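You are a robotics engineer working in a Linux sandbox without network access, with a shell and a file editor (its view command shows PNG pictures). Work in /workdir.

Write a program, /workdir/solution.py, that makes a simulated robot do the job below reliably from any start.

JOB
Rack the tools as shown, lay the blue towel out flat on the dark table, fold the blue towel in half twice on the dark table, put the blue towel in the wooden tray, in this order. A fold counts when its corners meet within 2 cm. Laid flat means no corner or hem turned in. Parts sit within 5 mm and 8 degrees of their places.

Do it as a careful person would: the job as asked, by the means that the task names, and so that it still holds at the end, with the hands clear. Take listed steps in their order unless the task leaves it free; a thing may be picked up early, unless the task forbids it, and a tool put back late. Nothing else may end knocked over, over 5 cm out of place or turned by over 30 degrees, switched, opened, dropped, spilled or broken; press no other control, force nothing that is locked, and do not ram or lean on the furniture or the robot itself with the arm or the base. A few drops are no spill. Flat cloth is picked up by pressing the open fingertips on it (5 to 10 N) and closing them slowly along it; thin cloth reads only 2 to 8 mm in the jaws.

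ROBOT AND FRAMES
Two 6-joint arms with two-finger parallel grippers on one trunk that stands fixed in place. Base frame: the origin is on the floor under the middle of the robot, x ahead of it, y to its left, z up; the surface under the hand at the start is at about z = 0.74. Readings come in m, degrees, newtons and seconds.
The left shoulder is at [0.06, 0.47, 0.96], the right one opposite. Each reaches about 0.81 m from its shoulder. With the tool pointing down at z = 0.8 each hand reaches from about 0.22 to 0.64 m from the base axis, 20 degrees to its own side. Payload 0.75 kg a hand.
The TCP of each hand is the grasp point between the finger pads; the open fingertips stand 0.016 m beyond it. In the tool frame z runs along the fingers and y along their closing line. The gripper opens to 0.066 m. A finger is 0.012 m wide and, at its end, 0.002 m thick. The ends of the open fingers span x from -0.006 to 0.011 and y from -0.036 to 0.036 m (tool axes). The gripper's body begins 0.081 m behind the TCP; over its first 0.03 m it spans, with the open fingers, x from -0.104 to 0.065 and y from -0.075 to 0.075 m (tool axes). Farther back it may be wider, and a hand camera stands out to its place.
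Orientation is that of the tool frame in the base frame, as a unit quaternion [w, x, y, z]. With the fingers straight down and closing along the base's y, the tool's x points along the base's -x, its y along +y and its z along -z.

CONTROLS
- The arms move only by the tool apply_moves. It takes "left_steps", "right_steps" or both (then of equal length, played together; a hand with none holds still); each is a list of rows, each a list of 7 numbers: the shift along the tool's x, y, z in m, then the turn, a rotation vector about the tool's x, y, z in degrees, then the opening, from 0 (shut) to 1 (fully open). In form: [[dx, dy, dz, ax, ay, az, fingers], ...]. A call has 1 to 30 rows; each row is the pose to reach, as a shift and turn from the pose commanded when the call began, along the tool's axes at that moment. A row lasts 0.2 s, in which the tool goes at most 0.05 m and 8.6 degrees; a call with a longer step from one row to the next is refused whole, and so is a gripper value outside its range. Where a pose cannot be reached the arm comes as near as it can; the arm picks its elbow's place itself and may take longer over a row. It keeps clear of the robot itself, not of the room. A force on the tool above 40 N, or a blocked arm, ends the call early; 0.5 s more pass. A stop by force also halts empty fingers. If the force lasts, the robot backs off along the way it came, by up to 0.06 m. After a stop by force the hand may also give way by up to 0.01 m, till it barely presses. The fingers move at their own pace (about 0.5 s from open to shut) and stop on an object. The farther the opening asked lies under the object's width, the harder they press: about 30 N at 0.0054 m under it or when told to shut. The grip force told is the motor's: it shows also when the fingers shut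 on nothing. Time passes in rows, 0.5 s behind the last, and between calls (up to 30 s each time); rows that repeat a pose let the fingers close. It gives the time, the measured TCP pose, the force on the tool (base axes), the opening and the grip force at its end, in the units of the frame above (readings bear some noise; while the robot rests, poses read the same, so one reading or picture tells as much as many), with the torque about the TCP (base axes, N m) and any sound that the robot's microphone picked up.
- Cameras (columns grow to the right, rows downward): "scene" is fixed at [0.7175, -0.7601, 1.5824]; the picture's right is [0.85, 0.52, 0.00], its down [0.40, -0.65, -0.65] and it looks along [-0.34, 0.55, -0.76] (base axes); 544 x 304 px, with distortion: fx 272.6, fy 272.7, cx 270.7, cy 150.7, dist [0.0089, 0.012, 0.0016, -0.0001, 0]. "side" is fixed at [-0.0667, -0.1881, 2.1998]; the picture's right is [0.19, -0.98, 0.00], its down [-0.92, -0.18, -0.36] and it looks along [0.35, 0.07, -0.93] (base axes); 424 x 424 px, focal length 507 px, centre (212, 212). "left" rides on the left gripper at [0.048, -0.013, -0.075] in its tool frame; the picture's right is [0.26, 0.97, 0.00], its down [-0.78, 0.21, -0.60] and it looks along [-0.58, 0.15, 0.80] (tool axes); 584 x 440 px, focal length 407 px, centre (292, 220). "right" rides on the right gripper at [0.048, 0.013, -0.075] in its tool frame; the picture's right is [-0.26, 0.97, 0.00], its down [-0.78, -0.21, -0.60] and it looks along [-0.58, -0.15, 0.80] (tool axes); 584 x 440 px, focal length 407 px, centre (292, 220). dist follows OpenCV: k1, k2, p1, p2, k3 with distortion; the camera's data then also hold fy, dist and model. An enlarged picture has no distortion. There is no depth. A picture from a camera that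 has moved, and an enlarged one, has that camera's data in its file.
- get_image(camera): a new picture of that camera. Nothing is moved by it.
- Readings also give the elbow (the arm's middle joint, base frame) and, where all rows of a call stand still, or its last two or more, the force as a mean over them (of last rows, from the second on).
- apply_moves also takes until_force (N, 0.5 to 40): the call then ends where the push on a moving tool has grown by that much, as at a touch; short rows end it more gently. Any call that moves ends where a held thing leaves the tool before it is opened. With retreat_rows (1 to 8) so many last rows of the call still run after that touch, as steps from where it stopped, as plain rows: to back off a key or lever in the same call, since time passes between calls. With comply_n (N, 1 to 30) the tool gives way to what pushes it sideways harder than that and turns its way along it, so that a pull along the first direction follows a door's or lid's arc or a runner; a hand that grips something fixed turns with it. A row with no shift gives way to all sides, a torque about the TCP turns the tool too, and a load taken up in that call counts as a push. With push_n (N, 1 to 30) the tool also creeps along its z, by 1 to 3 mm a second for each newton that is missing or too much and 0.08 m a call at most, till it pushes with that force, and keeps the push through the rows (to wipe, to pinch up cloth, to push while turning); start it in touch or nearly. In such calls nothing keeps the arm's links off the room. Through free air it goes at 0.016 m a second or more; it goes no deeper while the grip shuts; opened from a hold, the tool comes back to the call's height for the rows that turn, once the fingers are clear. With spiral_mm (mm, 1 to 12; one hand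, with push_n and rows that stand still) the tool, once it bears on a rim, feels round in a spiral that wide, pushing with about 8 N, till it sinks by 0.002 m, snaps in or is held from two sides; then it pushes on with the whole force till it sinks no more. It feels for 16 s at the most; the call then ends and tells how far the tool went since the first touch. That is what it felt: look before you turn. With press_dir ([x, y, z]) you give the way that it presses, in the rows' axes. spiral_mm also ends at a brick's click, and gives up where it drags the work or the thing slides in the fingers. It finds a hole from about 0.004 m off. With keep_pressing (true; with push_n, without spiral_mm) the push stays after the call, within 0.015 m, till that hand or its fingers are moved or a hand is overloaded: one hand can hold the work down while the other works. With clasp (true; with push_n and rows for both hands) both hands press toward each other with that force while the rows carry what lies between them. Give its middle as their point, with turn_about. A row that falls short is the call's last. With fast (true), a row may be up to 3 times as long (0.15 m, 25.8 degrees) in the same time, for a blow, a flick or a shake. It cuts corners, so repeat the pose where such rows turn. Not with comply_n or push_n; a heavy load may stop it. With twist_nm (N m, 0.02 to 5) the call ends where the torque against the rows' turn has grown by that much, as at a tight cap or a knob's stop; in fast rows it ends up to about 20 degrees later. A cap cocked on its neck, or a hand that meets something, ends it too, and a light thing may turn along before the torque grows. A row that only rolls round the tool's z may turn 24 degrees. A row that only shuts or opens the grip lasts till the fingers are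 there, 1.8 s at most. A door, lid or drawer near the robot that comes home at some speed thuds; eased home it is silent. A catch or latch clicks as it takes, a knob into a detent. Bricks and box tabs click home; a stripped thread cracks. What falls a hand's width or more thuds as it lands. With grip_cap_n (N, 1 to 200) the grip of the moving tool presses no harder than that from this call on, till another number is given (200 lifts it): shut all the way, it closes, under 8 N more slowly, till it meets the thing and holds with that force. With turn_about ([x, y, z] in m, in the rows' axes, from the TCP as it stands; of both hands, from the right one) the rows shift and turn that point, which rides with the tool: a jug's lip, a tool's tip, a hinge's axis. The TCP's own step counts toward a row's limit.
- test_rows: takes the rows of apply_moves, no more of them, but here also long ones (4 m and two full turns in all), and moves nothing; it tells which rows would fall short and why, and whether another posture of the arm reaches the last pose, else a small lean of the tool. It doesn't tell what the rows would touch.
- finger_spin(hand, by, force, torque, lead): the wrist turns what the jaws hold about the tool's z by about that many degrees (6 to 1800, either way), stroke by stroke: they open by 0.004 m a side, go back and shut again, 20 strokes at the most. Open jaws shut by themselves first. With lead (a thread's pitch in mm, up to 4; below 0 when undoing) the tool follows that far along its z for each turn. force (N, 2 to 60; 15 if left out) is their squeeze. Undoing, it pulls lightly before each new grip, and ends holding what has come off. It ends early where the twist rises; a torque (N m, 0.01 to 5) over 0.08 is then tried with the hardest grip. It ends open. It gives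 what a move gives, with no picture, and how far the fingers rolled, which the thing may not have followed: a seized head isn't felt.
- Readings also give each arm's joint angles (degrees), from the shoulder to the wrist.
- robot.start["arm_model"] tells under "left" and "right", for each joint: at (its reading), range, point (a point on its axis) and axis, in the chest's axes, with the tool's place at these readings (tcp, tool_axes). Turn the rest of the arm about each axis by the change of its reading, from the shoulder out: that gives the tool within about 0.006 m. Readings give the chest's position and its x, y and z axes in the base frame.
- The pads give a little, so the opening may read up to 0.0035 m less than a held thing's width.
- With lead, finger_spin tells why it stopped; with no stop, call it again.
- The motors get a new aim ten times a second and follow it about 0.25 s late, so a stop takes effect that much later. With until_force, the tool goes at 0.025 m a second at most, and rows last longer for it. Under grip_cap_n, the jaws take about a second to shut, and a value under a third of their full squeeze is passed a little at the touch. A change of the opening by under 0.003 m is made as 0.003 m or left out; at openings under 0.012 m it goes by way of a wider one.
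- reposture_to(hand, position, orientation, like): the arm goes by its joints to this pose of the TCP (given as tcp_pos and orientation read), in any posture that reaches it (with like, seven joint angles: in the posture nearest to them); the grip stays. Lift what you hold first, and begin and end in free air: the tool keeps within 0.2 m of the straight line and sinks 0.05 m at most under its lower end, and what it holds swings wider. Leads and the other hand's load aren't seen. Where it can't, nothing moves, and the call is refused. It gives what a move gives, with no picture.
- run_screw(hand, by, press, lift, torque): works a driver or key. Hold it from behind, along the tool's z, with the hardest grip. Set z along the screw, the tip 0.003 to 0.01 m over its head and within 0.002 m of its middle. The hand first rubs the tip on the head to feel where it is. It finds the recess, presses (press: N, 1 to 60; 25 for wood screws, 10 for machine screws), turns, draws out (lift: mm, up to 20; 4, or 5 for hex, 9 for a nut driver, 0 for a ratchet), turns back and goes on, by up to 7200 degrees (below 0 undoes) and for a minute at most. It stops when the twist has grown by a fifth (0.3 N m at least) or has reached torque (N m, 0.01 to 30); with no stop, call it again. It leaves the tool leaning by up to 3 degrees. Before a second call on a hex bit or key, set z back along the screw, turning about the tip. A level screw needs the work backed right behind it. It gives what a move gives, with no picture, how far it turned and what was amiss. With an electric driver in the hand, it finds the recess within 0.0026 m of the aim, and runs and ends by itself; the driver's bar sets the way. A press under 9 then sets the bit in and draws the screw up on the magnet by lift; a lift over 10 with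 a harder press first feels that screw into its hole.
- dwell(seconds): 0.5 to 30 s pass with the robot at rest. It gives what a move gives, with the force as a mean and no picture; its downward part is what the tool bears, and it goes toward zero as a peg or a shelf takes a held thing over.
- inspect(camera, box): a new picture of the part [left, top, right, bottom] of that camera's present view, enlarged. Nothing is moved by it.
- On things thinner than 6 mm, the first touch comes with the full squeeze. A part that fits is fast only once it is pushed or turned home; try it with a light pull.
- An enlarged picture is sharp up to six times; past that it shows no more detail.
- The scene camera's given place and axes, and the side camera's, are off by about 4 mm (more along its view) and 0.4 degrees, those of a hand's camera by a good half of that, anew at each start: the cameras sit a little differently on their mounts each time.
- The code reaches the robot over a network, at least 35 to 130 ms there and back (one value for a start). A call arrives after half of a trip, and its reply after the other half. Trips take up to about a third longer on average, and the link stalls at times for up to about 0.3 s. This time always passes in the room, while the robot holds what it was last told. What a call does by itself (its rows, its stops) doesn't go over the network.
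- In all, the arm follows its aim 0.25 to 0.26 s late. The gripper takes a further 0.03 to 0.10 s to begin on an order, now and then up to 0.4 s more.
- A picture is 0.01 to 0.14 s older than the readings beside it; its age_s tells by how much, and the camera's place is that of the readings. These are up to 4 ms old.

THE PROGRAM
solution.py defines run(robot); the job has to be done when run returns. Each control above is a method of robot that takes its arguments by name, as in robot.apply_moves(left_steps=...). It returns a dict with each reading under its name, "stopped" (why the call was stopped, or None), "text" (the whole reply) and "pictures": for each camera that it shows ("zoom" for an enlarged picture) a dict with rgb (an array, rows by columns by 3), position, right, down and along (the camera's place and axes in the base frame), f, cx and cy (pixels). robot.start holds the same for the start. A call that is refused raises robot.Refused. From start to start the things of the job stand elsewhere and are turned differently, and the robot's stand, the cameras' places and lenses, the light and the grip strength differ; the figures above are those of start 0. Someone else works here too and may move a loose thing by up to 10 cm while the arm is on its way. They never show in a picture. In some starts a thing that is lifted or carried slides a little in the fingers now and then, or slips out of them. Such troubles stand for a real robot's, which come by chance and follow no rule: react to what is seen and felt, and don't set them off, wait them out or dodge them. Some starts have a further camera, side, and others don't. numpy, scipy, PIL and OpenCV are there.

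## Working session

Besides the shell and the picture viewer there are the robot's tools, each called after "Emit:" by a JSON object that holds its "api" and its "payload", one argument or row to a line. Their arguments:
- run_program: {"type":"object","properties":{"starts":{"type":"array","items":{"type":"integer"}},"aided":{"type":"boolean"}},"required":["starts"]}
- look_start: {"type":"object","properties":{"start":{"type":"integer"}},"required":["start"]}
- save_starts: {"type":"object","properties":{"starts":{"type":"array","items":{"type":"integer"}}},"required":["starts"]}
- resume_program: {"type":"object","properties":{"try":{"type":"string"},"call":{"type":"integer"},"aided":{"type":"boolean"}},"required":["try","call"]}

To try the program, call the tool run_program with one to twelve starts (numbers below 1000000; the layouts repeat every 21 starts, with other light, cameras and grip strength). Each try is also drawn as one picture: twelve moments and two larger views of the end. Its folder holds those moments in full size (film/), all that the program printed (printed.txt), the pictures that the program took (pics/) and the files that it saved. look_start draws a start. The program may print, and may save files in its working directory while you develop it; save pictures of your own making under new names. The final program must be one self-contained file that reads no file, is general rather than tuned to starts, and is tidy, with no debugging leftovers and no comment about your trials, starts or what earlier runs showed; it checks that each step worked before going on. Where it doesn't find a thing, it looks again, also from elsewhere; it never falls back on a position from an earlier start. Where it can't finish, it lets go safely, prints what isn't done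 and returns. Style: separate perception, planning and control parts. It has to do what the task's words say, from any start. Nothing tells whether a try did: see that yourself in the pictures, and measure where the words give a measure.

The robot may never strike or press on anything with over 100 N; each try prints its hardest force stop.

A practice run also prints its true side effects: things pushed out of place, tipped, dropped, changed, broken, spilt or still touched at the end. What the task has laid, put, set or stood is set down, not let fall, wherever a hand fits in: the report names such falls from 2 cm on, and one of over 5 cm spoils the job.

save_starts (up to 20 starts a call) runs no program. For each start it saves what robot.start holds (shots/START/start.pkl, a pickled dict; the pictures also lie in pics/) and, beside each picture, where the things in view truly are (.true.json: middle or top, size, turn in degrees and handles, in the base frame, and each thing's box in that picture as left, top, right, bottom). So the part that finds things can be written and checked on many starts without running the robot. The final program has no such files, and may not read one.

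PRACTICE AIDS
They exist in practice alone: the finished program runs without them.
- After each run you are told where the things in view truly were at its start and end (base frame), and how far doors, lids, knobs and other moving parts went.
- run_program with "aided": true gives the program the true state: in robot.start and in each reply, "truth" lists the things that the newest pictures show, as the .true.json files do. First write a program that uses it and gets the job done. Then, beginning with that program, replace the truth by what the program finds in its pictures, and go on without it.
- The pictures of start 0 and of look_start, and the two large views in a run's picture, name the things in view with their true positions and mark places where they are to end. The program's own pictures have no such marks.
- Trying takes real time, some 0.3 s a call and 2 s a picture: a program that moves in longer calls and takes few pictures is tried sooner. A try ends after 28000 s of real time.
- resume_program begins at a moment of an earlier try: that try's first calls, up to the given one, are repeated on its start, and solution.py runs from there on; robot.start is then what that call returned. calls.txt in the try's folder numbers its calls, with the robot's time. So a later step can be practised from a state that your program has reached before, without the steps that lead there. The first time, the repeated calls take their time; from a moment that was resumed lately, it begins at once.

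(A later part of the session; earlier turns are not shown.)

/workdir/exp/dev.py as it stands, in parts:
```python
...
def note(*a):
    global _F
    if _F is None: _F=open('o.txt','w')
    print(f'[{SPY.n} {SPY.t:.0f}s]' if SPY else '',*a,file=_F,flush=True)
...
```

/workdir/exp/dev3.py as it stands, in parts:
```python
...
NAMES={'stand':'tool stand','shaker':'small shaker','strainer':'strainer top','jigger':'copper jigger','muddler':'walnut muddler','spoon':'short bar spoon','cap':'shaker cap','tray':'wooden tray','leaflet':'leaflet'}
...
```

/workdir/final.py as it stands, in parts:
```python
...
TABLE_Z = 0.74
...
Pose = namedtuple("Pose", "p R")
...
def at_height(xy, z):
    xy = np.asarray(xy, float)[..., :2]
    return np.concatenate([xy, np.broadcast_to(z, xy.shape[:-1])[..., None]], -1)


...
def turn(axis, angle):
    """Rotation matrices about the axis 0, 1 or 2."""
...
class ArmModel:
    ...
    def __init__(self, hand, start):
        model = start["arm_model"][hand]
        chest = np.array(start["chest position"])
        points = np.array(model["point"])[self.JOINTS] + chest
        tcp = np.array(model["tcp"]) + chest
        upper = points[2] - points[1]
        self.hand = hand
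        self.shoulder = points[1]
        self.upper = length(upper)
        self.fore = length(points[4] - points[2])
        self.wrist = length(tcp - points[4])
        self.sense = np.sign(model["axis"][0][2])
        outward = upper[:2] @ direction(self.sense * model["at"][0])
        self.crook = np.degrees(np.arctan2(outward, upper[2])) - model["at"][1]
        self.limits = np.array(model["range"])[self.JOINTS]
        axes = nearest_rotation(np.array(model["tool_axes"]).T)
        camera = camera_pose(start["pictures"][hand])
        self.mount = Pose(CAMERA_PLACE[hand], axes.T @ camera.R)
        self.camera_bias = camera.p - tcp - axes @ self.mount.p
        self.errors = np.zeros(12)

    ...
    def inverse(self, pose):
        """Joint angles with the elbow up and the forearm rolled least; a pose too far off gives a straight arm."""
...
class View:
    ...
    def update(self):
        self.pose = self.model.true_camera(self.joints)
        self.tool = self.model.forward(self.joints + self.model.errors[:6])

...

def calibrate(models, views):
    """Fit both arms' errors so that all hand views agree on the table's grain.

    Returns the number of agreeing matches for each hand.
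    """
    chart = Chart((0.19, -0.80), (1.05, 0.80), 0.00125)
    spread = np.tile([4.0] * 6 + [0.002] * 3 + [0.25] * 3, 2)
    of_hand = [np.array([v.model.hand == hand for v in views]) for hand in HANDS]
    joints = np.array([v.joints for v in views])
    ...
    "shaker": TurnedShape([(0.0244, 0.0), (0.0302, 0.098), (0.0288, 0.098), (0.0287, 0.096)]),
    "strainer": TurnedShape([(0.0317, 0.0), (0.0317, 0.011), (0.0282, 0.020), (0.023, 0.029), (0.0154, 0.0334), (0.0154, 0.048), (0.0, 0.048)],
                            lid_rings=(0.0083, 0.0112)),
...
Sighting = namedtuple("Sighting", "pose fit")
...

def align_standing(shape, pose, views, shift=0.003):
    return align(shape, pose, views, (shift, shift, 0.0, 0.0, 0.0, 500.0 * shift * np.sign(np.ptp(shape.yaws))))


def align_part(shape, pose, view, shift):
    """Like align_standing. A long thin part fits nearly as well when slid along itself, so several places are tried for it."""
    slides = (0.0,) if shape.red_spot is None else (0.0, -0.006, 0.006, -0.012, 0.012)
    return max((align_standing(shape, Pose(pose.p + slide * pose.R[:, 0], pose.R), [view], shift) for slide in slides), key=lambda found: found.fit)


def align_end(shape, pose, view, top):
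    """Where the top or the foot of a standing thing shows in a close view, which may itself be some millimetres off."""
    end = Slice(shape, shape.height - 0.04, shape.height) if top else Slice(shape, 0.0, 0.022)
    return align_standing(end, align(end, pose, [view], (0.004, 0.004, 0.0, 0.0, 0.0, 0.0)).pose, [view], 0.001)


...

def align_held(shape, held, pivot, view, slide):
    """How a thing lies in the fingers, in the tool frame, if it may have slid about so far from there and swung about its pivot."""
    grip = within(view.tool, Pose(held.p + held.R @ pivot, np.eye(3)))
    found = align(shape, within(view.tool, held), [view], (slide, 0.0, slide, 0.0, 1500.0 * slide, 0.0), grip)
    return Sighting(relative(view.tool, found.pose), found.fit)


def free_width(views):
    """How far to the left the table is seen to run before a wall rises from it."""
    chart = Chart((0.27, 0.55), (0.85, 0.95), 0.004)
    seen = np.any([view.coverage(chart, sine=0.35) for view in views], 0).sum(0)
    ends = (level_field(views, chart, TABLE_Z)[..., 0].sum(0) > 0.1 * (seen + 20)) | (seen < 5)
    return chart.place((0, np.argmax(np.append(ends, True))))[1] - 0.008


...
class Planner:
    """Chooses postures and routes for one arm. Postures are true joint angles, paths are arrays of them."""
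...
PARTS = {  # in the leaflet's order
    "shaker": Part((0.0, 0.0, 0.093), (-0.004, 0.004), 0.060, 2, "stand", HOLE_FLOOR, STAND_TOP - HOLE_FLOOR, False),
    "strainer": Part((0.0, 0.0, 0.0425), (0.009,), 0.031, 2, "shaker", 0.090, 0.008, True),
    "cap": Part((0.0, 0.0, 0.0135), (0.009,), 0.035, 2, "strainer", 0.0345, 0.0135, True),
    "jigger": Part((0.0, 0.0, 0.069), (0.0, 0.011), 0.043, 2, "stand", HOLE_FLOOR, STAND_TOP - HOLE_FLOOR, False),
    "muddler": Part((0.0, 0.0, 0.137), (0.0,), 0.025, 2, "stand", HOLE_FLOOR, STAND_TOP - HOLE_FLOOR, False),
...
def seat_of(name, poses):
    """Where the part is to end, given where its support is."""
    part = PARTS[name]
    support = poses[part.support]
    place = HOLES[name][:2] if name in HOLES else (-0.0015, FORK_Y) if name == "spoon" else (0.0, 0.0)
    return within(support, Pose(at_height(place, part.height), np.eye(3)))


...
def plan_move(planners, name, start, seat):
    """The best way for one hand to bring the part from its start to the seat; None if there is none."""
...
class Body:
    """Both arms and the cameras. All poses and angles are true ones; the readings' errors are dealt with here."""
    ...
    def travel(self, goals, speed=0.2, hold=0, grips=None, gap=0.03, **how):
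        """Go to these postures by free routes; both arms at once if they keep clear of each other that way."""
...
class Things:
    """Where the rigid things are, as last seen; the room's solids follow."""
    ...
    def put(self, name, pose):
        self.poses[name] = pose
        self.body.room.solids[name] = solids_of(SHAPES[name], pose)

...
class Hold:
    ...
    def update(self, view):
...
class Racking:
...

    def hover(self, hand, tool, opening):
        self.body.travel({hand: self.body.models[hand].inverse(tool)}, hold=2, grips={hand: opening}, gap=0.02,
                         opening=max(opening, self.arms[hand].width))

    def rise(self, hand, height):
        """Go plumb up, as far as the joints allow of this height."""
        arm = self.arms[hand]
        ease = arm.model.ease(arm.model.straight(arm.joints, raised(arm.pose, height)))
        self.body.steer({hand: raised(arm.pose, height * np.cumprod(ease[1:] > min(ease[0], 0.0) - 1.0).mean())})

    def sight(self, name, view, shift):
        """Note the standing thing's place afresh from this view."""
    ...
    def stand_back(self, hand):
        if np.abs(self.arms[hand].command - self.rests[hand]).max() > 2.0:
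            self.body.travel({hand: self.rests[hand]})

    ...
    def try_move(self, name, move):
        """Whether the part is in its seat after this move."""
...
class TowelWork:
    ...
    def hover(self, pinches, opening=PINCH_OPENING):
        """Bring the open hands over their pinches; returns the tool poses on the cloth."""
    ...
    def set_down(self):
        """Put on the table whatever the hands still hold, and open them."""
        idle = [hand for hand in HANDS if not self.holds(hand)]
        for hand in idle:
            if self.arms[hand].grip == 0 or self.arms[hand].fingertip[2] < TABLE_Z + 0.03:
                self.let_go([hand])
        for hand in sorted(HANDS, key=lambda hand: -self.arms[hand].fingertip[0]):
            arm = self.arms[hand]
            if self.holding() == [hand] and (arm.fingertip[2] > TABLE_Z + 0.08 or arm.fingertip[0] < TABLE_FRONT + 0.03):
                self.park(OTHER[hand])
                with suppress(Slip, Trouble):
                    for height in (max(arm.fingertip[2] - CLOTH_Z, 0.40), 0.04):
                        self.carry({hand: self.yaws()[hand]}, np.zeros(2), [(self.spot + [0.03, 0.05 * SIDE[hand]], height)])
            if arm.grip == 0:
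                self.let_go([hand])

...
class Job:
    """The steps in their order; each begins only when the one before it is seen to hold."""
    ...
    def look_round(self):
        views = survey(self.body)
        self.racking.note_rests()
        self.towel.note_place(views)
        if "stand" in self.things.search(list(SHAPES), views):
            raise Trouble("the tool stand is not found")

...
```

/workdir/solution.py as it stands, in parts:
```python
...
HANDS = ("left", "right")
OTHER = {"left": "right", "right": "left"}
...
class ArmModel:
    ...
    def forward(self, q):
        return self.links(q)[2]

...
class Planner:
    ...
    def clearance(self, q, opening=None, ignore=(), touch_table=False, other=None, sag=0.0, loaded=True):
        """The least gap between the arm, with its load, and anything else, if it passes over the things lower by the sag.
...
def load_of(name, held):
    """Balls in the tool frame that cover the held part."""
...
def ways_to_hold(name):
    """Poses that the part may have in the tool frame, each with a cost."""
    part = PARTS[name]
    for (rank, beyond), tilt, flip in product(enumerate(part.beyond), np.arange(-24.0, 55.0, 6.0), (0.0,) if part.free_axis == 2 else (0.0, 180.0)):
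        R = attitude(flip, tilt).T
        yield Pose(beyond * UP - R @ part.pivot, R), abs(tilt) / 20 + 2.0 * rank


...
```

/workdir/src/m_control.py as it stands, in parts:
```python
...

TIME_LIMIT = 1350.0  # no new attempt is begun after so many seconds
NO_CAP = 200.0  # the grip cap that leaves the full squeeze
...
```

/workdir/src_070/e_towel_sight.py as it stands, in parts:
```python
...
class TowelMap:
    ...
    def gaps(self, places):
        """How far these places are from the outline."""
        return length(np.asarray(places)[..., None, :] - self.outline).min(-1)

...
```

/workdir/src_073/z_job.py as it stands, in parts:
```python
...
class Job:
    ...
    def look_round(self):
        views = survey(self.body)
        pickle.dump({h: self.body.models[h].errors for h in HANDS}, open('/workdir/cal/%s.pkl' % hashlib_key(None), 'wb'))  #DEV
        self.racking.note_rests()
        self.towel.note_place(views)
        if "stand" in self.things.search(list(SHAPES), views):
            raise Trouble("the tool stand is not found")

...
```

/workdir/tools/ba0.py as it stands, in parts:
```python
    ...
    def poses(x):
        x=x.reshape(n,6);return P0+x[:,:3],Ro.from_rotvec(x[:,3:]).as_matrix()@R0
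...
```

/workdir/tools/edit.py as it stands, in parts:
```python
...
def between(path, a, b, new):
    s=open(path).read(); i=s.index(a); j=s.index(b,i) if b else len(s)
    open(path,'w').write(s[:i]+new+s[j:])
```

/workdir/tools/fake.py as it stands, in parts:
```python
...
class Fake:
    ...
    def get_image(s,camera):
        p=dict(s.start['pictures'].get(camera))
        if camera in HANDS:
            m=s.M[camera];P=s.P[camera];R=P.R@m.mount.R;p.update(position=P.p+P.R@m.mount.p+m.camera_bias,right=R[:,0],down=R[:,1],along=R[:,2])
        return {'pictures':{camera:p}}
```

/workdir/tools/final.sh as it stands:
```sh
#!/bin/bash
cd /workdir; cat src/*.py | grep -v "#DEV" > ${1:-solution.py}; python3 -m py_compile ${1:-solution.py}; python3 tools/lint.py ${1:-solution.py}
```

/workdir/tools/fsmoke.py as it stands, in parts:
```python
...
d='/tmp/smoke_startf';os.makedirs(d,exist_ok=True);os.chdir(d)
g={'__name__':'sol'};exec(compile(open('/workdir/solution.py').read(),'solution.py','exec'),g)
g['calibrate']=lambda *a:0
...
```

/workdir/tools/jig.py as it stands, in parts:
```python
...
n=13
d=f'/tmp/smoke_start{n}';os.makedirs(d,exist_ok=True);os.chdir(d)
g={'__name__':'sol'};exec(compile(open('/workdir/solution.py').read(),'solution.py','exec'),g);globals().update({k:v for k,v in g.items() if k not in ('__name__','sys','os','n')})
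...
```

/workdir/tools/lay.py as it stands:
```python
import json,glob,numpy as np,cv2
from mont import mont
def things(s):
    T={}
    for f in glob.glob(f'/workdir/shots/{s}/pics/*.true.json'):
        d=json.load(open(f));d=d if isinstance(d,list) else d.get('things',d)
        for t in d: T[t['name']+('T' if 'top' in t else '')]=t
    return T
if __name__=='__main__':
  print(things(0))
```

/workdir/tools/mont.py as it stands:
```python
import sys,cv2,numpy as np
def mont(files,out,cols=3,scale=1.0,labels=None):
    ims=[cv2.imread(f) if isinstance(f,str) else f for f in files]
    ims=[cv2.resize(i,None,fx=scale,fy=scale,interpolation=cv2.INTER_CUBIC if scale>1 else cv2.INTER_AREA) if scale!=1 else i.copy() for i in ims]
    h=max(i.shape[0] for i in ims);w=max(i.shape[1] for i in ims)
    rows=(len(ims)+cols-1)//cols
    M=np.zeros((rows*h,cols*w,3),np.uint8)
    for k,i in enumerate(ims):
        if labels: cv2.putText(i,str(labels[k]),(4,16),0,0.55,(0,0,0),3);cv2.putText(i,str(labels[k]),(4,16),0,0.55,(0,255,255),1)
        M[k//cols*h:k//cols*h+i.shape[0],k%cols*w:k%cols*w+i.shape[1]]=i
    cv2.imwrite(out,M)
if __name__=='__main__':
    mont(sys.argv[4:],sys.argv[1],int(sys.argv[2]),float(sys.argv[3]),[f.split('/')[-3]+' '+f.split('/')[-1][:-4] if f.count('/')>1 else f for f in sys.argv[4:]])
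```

```bash
cd /workdir; tail -32 runs/073_start158/calls.txt | cut -c1-260; ls runs/073_start158 runs/073_start158/pics | tail -25; cat src/g_planning.py | grep -v "#DEV"
```

```text
139 170.5 s apply_moves
140 171.5 s apply_moves
141 172.4 s apply_moves
142 173.4 s apply_moves
143 174.4 s apply_moves
144 175.3 s apply_moves
145 176.9 s apply_moves
146 177.0 s inspect
147 178.6 s apply_moves
148 178.6 s get_image
149 178.8 s inspect
150 180.1 s apply_moves
151 181.1 s apply_moves
152 182.1 s apply_moves
153 183.0 s apply_moves
154 184.0 s apply_moves
155 185.0 s apply_moves
156 185.9 s apply_moves
157 186.9 s apply_moves
158 187.9 s apply_moves
159 189.5 s apply_moves
160 189.5 s inspect
161 191.1 s apply_moves
162 191.2 s get_image
163 191.4 s inspect
164 195.9 s apply_moves
165 199.1 s apply_moves
166 203.3 s apply_moves
167 206.7 s apply_moves
168 208.8 s apply_moves
169 210.8 s apply_moves
170 214.0 s apply_moves
130_zoom.png
139_zoom.json
139_zoom.png
141_left.json
141_left.png
142_zoom.json
142_zoom.png
153_zoom.json
153_zoom.png
156_left.json
156_left.png
157_zoom.json
157_zoom.png
168_zoom.json
168_zoom.png
170_left.json
170_left.png
171_zoom.json
171_zoom.png
183_zoom.json
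183_zoom.png
185_left.json
185_left.png
186_zoom.json
186_zoom.png
# ======================================================================================
# Planning: free space, postures and routes
# ======================================================================================

class Solid:
    """An upright block with rounded edges; with no half sizes it is a cylinder."""

    def __init__(self, centre, top, half=(0.0, 0.0), yaw=0.0, radius=0.0):
        self.centre, self.top, self.half = np.array(centre[:2], float), top, np.array(half)
        self.axes, self.radius = turn(2, yaw)[:2, :2], radius

    def rim(self):
        return self.centre + (square_rim(9) * 2.0 * self.half) @ self.axes.T

    def ground_distance(self, points):
        return box_distance((points[..., :2] - self.centre) @ self.axes, self.half) - self.radius

    def distance(self, points):
        aside, above = self.ground_distance(points), points[..., 2] - self.top
        return np.hypot(np.maximum(aside, 0.0), np.maximum(above, 0.0)) + np.minimum(np.maximum(aside, above), 0.0)


class Room:
    """The things that the arms have to keep clear of, by name."""

    def __init__(self):
        self.solids = {"base plate": [Solid((0.0, 0.0), 0.835, (0.185, 0.61))]}
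        self.wall_y = 0.65

    def distance(self, points, ignore=()):
        nearest = self.wall_y - points[..., 1]
        for name, solids in self.solids.items():
            for solid in solids if name not in ignore else ():
                nearest = np.minimum(nearest, solid.distance(points))
        return nearest

    def crowding(self, centre, half, margin, over=TABLE_Z):
        """A cost for rectangles on the table: 1 for each thing above that height that they just touch, 0 beyond the margin."""
        cost = np.zeros(len(centre))
        for name, solids in self.solids.items():
            gaps = [np.full(len(centre), margin)]
            for solid in solids if name != "base plate" else ():
                if solid.top > over:
                    gaps.append(box_distance(solid.rim() - centre[:, None], half).min(-1) - solid.radius)
            cost += (1.0 - np.min(gaps, 0) / margin) ** 2
        return cost


SAG = 0.015  # how far under its path a travelling hand may hang

Choice = namedtuple("Choice", "index posture cost")


class Planner:
    """Chooses postures and routes for one arm. Postures are true joint angles, paths are arrays of them."""

    FINGERS = 2 * len(FINGER_BALLS)

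    def __init__(self, arm, other_arm, room):
        self.arm, self.model, self.other_arm, self.room = arm, arm.model, other_arm, room
        self.load = np.zeros((0, 4))

    def clearance(self, q, opening=None, ignore=(), touch_table=False, other=None, sag=0.0, loaded=True):
        """The least gap between the arm, with its load, and anything else, if it passes over the things lower by the sag.

        The other arm counts at its present posture, at the one given, or with other=False not at all.
        """
        centres, radii = self.model.balls(q, self.arm.grip if opening is None else opening)
        above_table = centres[..., 2] - radii - TABLE_Z
        gaps = np.minimum(self.room.distance(centres - sag * UP, ignore) - radii, 1.0)
        first = self.FINGERS if touch_table else 0
        gaps = np.minimum(gaps.min(-1), above_table[..., first:].min(-1))
        if loaded and len(self.load):
            tool = self.model.forward(q)
            load = tool.p[..., None, :] + self.load[:, :3] @ np.swapaxes(tool.R, -1, -2)
            gaps = np.minimum(gaps, (self.room.distance(load - sag * UP, ignore) - self.load[:, 3]).min(-1))
        if other is not False:
            gaps = np.minimum(gaps, self.gap_to_other(q, self.other_arm.joints if other is None else other))
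        return gaps

    def gap_to_other(self, q, other):
        centres, radii = self.model.balls(q, self.arm.grip)
        theirs, their_radii = self.other_arm.model.balls(other, self.other_arm.grip)
        squares = (centres ** 2).sum(-1)[..., None] + (theirs ** 2).sum(-1)[..., None, :] - 2.0 * centres @ np.swapaxes(theirs, -1, -2)
        return (np.sqrt(np.abs(squares)) - radii[:, None] - their_radii).min((-1, -2)) - 0.012

    def usable(self, poses):
        """Postures for the poses, and their ease; a nearly straight wrist counts as uneasy."""
        q = self.model.inverse(poses)
        return q, np.minimum(self.model.ease(q), np.abs(q[..., 4]) - 10.0)

    def ranked(self, poses, cost, gap=0.03, most=1, **how):
        """The cheapest of the poses that the arm reaches with room to spare."""
        q, ease = self.usable(poses)
        cost = cost + 0.1 * np.maximum(12.0 - ease, 0.0)
        order, free = np.array([i for i in np.argsort(cost) if ease[i] > 0 and cost[i] < np.inf], int), []
        for part in np.array_split(order, len(order) // 60 + 1):
            if len(free) < most:
                free += list(part[self.clearance(q[part], **how) >= gap])
        return [Choice(i, q[i], cost[i]) for i in free[:most]]

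    def choose(self, poses, cost, gap=0.03, **how):
        return next(iter(self.ranked(poses, cost, gap, **how)), None)

    def is_smooth(self, path):
        ease = self.model.ease(path)
        return ease.min() > min(ease[0], 0.0) - 3.0 and np.abs(np.diff(path, axis=0)).max() < 20.0

    def route(self, goal, gap=0.03, **how):
        """A path to the goal posture: straight if that is free, else over the things or round by the shoulder."""
        start = self.arm.command
        a, b = self.model.forward(start).p, self.model.forward(goal).p
        t = np.linspace(0.0, 1.0, 2 * PATH_POINTS)
        ends = np.minimum(self.clearance(np.array([start, goal]), sag=SAG, **how), gap) - 0.004
        best = None
        for height, inward in ((0.0, 0.0), (0.95, 0.0), (1.02, 0.0), (1.10, 0.0), (1.02, 0.1), (1.10, 0.15), (1.2, 0.1)):
            up_a, up_b = (at_height(p, max(p[2], height)) for p in (a, b))
            middle = (up_a + up_b) / 2
            corners = np.array([a, up_a, middle + inward * at_height(unit((self.model.shoulder - middle)[:2]), 0.0), up_b, b])
            along = np.append(0.0, np.cumsum(length(np.diff(corners, axis=0)) + 1e-5))
            points = np.stack([np.interp(t * along[-1], along, c) for c in corners.T], -1)
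            turning = np.clip((t * along[-1] - 0.6 * along[1]) / (0.4 * along[3] + 0.6 * (along[4] - along[1])), 0.0, 1.0)
            path = self.model.glide(start, goal, points, turning)
            if not self.is_smooth(path):
                path = np.linspace(start, goal, len(t))
            needed = np.minimum(gap - 0.004, np.minimum(ends[0] + 0.25 * length(points - a), ends[1] + 0.25 * length(points - b)))
            spare = (self.clearance(path, sag=SAG, **how) - needed).min()
            if spare >= 0:
                return path
            if best is None or spare > best[0]:
                best = spare, path
        if best is None or best[0] < -0.6 * gap:
            raise Trouble("the %s arm finds no free way" % self.arm.hand)
        return best[1]

    def sight_gap(self, target, sights, ignore):
        """By how much the lines from the target in these directions miss the things and the other arm."""
        points = target + np.arange(0.035, 0.25, 0.02)[:, None, None] * sights
        centres, radii = self.other_arm.model.balls(self.other_arm.joints, self.other_arm.width)
        return np.minimum(self.room.distance(points, ignore), (length(points[..., None, :] - centres) - radii).min(-1)).min(0)

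    def viewpoint(self, target, distance, pitch=15.0, yaw=None, avoid=(), subject=None, other=None):
        """A posture that shows the target about so; None if out of reach.

        Sights near those to avoid cost more, and if the things to be seen are named, so do sights that others block.
        """
        heading = self.model.heading(target)
        yaws, pitches, distances = options(heading + np.arange(-120, 121, 15), np.arange(-5, 71, 5), np.array([0.85, 1.0, 1.2, 1.5, 1.9]) * distance)
        poses = self.model.looking_at(target, yaws, pitches, distances)
        cost = np.abs(pitches - pitch) / 12 + np.abs(distances / distance - 1.0) * 3 + np.abs(wrap(yaws - (heading if yaw is None else yaw))) / 90
        sights = unit(poses.p + poses.R @ self.model.mount.p - target)
        for place in avoid:
            cost += 6.0 * np.maximum(1.0 - length(sights - unit(place - target)) / 0.45, 0.0)
        if subject is not None:
            cost += (np.maximum(0.025 - self.sight_gap(target, sights, subject), 0.0) / 0.008) ** 2
        found = self.choose(poses, cost, gap=0.04, opening=MAX_OPENING, other=other)
        return None if found is None else found[1]


def choose_together(planners, choices, gap=0.012):
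    """One of its choices for each hand: the cheapest that keep the arms apart. None if there are none."""
    if not all(choices.values()):
        return None
    if len(choices) == 1:
        return {hand: ranking[0] for hand, ranking in choices.items()}
    pairs = sorted(product(choices["left"], choices["right"]), key=lambda pair: pair[0].cost + pair[1].cost)
    for first in range(0, len(pairs), 100):
        part = pairs[first:first + 100]
        apart = planners["left"].gap_to_other(*(np.array([choice.posture for choice in side]) for side in zip(*part))) >= gap
        if apart.any():
            return dict(zip(HANDS, part[np.argmax(apart)]))
    return None
```

View /workdir/runs/073_start158/film.png

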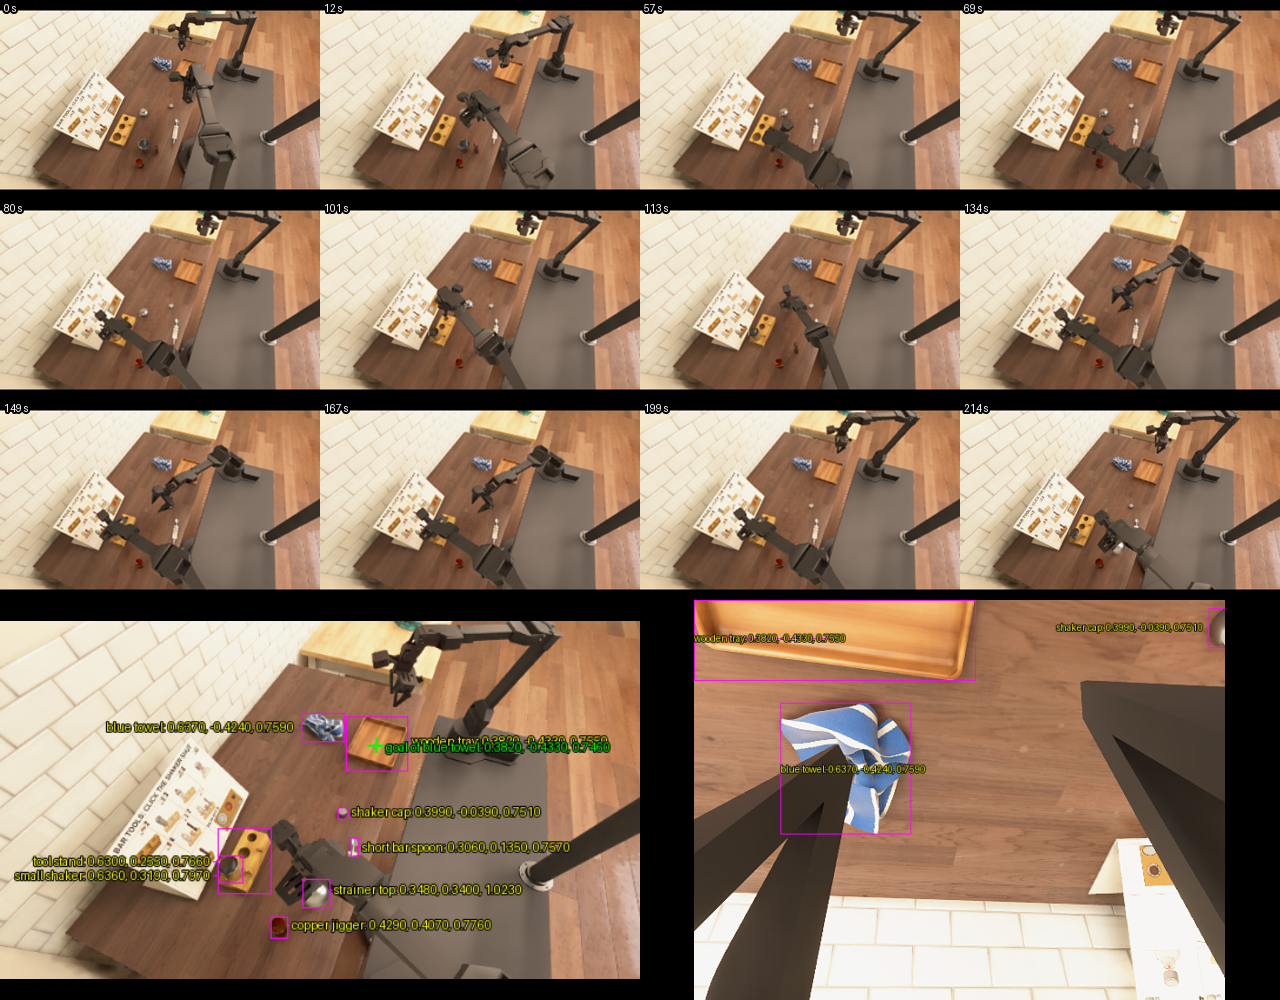

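```bash
cd /workdir; tools/e.sh <<'EOF'
between('src/q_rack.py','    def hover(self, hand, tool, opening):','    def rise(self, hand, height):','''    def hover(self, hand, tool, opening):
        """Bring the hand to this pose; by way of its rest if there is no free route from where it is."""
        goal = {hand: self.body.models[hand].inverse(tool)}
        how = {"hold": 2, "grips": {hand: opening}, "gap": 0.02, "opening": max(opening, self.arms[hand].width)}
        try:
            self.body.travel(goal, **how)
        except Trouble:
            self.stand_back(hand)
            self.body.travel(goal, **how)

''')
sub('src/z_job.py','''        with suppress(Slip, Trouble):
            self.towel.set_down()
''','''        if self.racking.hold is None:
            with suppress(Slip, Trouble):
                self.towel.set_down()
''')
EOF
(echo 'import os;os.environ["OMP_NUM_THREADS"]=os.environ["OPENBLAS_NUM_THREADS"]="1"'; cat src/*.py exp/dev.py exp/dev2.py exp/dev3.py exp/j1.py) > devbuild.py; python3 tools/lint.py devbuild.py
cd tools; cat > back.py <<'EOF'
import sys,os,traceback
from fake import Fake
from lay import things
import numpy as np
n=11
d=f'/tmp/smoke_start{n}';os.makedirs(d,exist_ok=True);os.chdir(d)
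g={'__name__':'sol'};exec(compile(open('/workdir/devbuild.py').read(),'solution.py','exec'),g);globals().update({k:v for k,v in g.items() if k not in ('__name__','sys','os','n')})
for k in ('told','seated','offset','corners'): g[k]=lambda *a:''
g['align_standing']=g['align_end']=g['align_part']=lambda s,p,*a,**k:Sighting(p,.9);g['align_held']=lambda s,h,*a:Sighting(h,.9);g['calibrate']=lambda *a:0;g['free_width']=lambda v:.8;g['hashlib_key']=lambda r:'999999'
F=Fake(n);F.truth={};F.inspect=lambda camera,box:{'pictures':{'zoom':F.get_image(camera)['pictures'][camera]}};T=things(n%21);T.update(things(n%21+21) if n%21<19 else {})
def seek(s,name,views,area,floor=0):
    t=T.get(NAMES[name])
    if t: s.put(name,Pose(at_height(t['centre'][:2],TABLE_Z),turn(2,t['yaw'])))
    return True
Things.seek=seek;job=Job(F);job.look_round();K=job.racking
s0=Body.sink
def sink(s,h,goal,force,beyond=0.):
    s0(s,h,goal,force,beyond)
    return (PARTS[K.hold.name].depth,False) if beyond==.01 else (0.,False)
Body.sink=sink
K.things.put('shaker',seat_of('shaker',K.poses));K.racked.append('shaker')
r0=Planner.route
def route(s,*a,**k):
    try: return r0(s,*a,**k)
    except Trouble: print('  no route',[x.name for x in traceback.extract_stack()][-6:-1]);raise
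Planner.route=route
name='strainer';F.thick=PARTS[name].width
move=plan_move(K.planners,name,K.poses[name],seat_of(name,K.poses));print(move.hand,move.spin,move.cost,np.degrees(np.arccos(-move.held.R[2,2])))
try: print(K.try_move(name,move),K.hold,F.t)
except Trouble as e: print('TROUBLE',e)
EOF
timeout 60 python back.py; cd ..; python3 - <<'EOF'
import numpy as np,itertools
g={};exec(open('final.py').read(),g)
D={149:((.589,.249,-113),dict(shaker=(.626,.302),jigger=(.594,.233),muddler=(.572,.176),spoon=(.557,.261)),[[0.442,-0.371,0.749],[0.441,-0.373,0.755],[0.449,-0.378,0.747],[0.44,-0.369,0.748]]),
154:((.588,.232,106),dict(shaker=(.594,.166),jigger=(.572,.24),muddler=(.557,.297),spoon=(.625,.241)),[[0.461,-0.327,0.75],[0.462,-0.329,0.755],[0.468,-0.337,0.747],[0.46,-0.329,0.748]]),
157:((.623,.328,-84),dict(shaker=(.63,.39),jigger=(.638,.318),muddler=(.644,.259),spoon=(.588,.324)),[[0.455,-0.271,0.748],[0.46,-0.275,0.747],[0.461,-0.272,0.753],[0.454,-0.269,0.751]]),
159:((.634,.193,-93),dict(shaker=(.649,.255),jigger=(.646,.181),muddler=(.643,.121),spoon=(.598,.196)),[[0.456,-0.38,0.747],[0.444,-0.372,0.749],[0.447,-0.371,0.751],[0.45,-0.374,0.752]])}
print(g['HOLES'],g['FORK_Y'])
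for s,((x,y,a),P,C) in D.items():
    R=g['turn'](2,a)[:2,:2];C=np.array(C)
    print(s,{k:((np.array(p)-(x,y))@R*1e3-np.array(g['HOLES'][k][:2] if k in g['HOLES'] else (0,g['FORK_Y']))*1e3).round(1).tolist() for k,p in P.items()},'corners %.0f'%(max(np.linalg.norm(p-q) for p,q in itertools.combinations(C,2))*1e3))
EOF
```

```text
left 60.0 1.256641218990613 24.000000000000004
  no route ['try_move', 'free_hand', 'put_back', 'hover', 'travel']
UNEASY left -3.5124994357276194 [ 44.1607  70.5125  37.6854 -23.9425  62.6673  72.5706]
UNEASY left -8.948990464482321 [ 44.1607  75.949   33.8905 -24.3005  61.1691  73.3309]
UNEASY left -9.682379852586081 [ 44.1607  76.6824  33.2513 -24.3219  61.0833  73.3752]
UNEASY left -10.440067511015513 [ 44.1607  77.4401  32.5611 -24.3373  61.0218  73.407 ]
UNEASY left -11.224476231866873 [ 44.1607  78.2245  31.815  -24.346   60.9869  73.425 ]
UNEASY left -12.03861966601697 [ 44.1607  79.0386  31.0067 -24.3474  60.9815  73.4278]
UNEASY left -12.886315227133892 [ 44.1607  79.8863  30.1286 -24.3404  61.0092  73.4134]
UNEASY left -13.77250866941931 [ 44.1607  80.7725  29.1705 -24.3223  61.354   73.376 ]
UNEASY left -14.139169891286969 [ 44.1607  81.1392  28.762  -24.3095  60.8827  73.3497]
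UNEASY left -14.139169891286969 [ 44.1607  81.1392  28.762  -24.3095  60.8827  73.3497]
UNEASY left -14.139169891286969 [ 44.1607  81.1392  28.762  -24.3095  60.8827  73.3497]
UNEASY left -14.139169891286969 [ 44.1607  81.1392  28.762  -24.3095  60.8827  73.3497]
False None 160.00000000000006
{'shaker': (-0.062, 0.012, 0.0276), 'jigger': (0.012, 0.012, 0.0202), 'muddler': (0.072, 0.012, 0.0162)} -0.036
149 {'shaker': [-1.2, 1.3], 'jigger': [0.8, -1.1], 'muddler': [1.8, 0.9], 'spoon': [1.5, 1.9]} corners 13
154 {'shaker': [-3.1, 0.4], 'jigger': [0.1, 1.2], 'muddler': [-1.0, -0.1], 'spoon': [-1.5, -2.0]} corners 13
157 {'shaker': [1.1, 1.4], 'jigger': [-0.5, 1.9], 'muddler': [-1.2, 1.7], 'spoon': [0.3, 0.8]} corners 9
159 {'shaker': [-0.7, -0.3], 'jigger': [-0.6, 0.6], 'muddler': [-0.6, 0.8], 'spoon': [-1.1, -0.1]} corners 15
```

View /workdir/runs/073_start154/film.png

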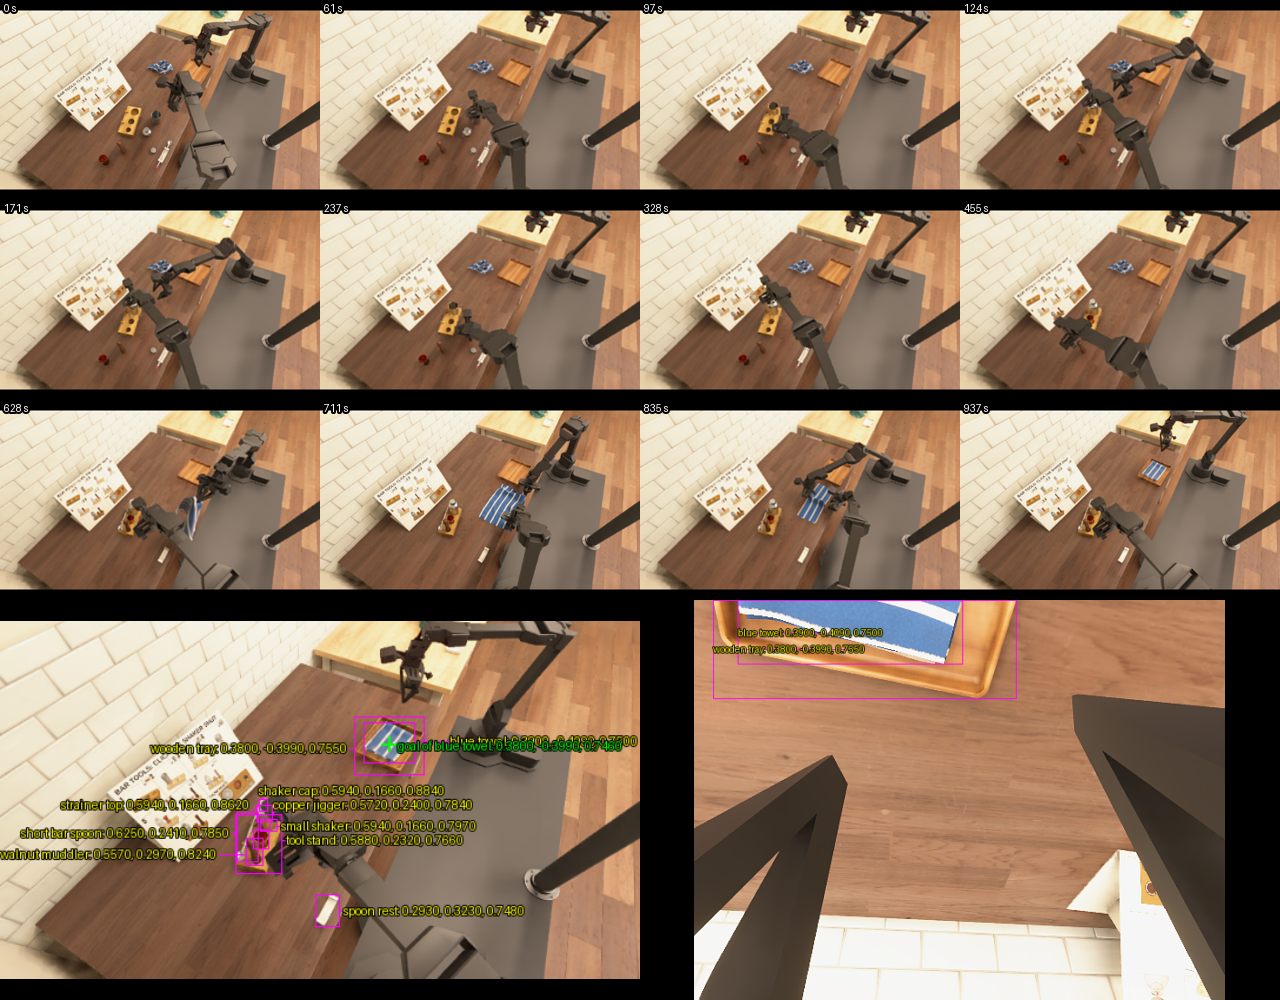

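```bash
cd /workdir/tools; cat > rest.py <<'EOF'
import sys,os
from fake import Fake
from lay import things
import numpy as np
g={'__name__':'sol'};os.makedirs('/tmp/smoke_start11',exist_ok=True);os.chdir('/tmp/smoke_start11');exec(compile(open('/workdir/devbuild.py').read(),'solution.py','exec'),g);globals().update({k:v for k,v in g.items() if k not in ('__name__','sys','os','n')})
g['calibrate']=lambda *a:0;g['hashlib_key']=lambda r:'999999'
for n in (11,3,13,6):
    F=Fake(n);F.truth={};T=things(n%21);T.update(things(n%21+21) if n%21<19 else {})
    def seek(s,name,views,area,floor=0):
        t=T.get(NAMES[name])
        if t: s.put(name,Pose(at_height(t['centre'][:2],TABLE_Z),turn(2,t['yaw'])))
        return True
    Things.seek=seek;job=Job(F);job.look_round();K=job.racking;out=[]
    for h in HANDS:
        pl=K.planners[h];gaps=[]
        for name in PARTS:
            for held,_ in list(ways_to_hold(name))[::3]:
                pl.load=load_of(name,held);gaps.append(pl.clearance(K.rests[h][None],0.03,other=K.rests[OTHER[h]])[0])
        out.append((h,pl.model.forward(K.rests[h]).p.round(2).tolist(),round(min(gaps),3)))
    print(n,out,flush=True)
EOF
timeout 60 python rest.py
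```

```text
11 [('left', [0.34, 0.53, 1.06], np.float64(0.151)), ('right', [0.34, -0.53, 1.06], np.float64(0.15))]
3 [('left', [0.34, 0.53, 1.06], np.float64(0.108)), ('right', [0.34, -0.53, 1.06], np.float64(0.164))]
13 [('left', [0.34, 0.53, 1.06], np.float64(0.119)), ('right', [0.34, -0.53, 1.06], np.float64(0.15))]
6 [('left', [0.34, 0.53, 1.06], np.float64(0.134)), ('right', [0.34, -0.53, 1.06], np.float64(0.164))]
```

```bash
cd /workdir; cp solution.py tested_073.py; tools/e.sh <<'EOF'
sub('src/m_control.py','TIME_LIMIT = 1350.0','TIME_LIMIT = 6000.0')
EOF
tools/build.sh exp/j1.py; cd tools; (timeout 60 python rsmoke.py 3 | tail -4) & (ONLY="f1 f2 t+" timeout 60 python csmoke.py 3); wait; cd ..; tools/final.sh; diff tested_073.py solution.py; grep -c "DEV\|note(" solution.py
```

```text
3 [0.415 0.055] crowd 0.19 [ 0.48 -0.03] f1 32 gap 69 f2 61 gap 7 t+ 39 gap 147 []
askew
askew
spoon 429
['lay the towel flat', 'fold it in half', 'fold it in half again', 'put it in the tray']
1605c1605
< TIME_LIMIT = 1350.0  # no new attempt is begun after so many seconds
---
> TIME_LIMIT = 6000.0  # no new attempt is begun after so many seconds
2031,2032c2031,2038
<         self.body.travel({hand: self.body.models[hand].inverse(tool)}, hold=2, grips={hand: opening}, gap=0.02,
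<                          opening=max(opening, self.arms[hand].width))
---
>         """Bring the hand to this pose; by way of its rest if there is no free route from where it is."""
>         goal = {hand: self.body.models[hand].inverse(tool)}
>         how = {"hold": 2, "grips": {hand: opening}, "gap": 0.02, "opening": max(opening, self.arms[hand].width)}
>         try:
>             self.body.travel(goal, **how)
>         except Trouble:
>             self.stand_back(hand)
>             self.body.travel(goal, **how)
2848,2849c2854,2856
<         with suppress(Slip, Trouble):
<             self.towel.set_down()
---
>         if self.racking.hold is None:
>             with suppress(Slip, Trouble):
>                 self.towel.set_down()
0
```

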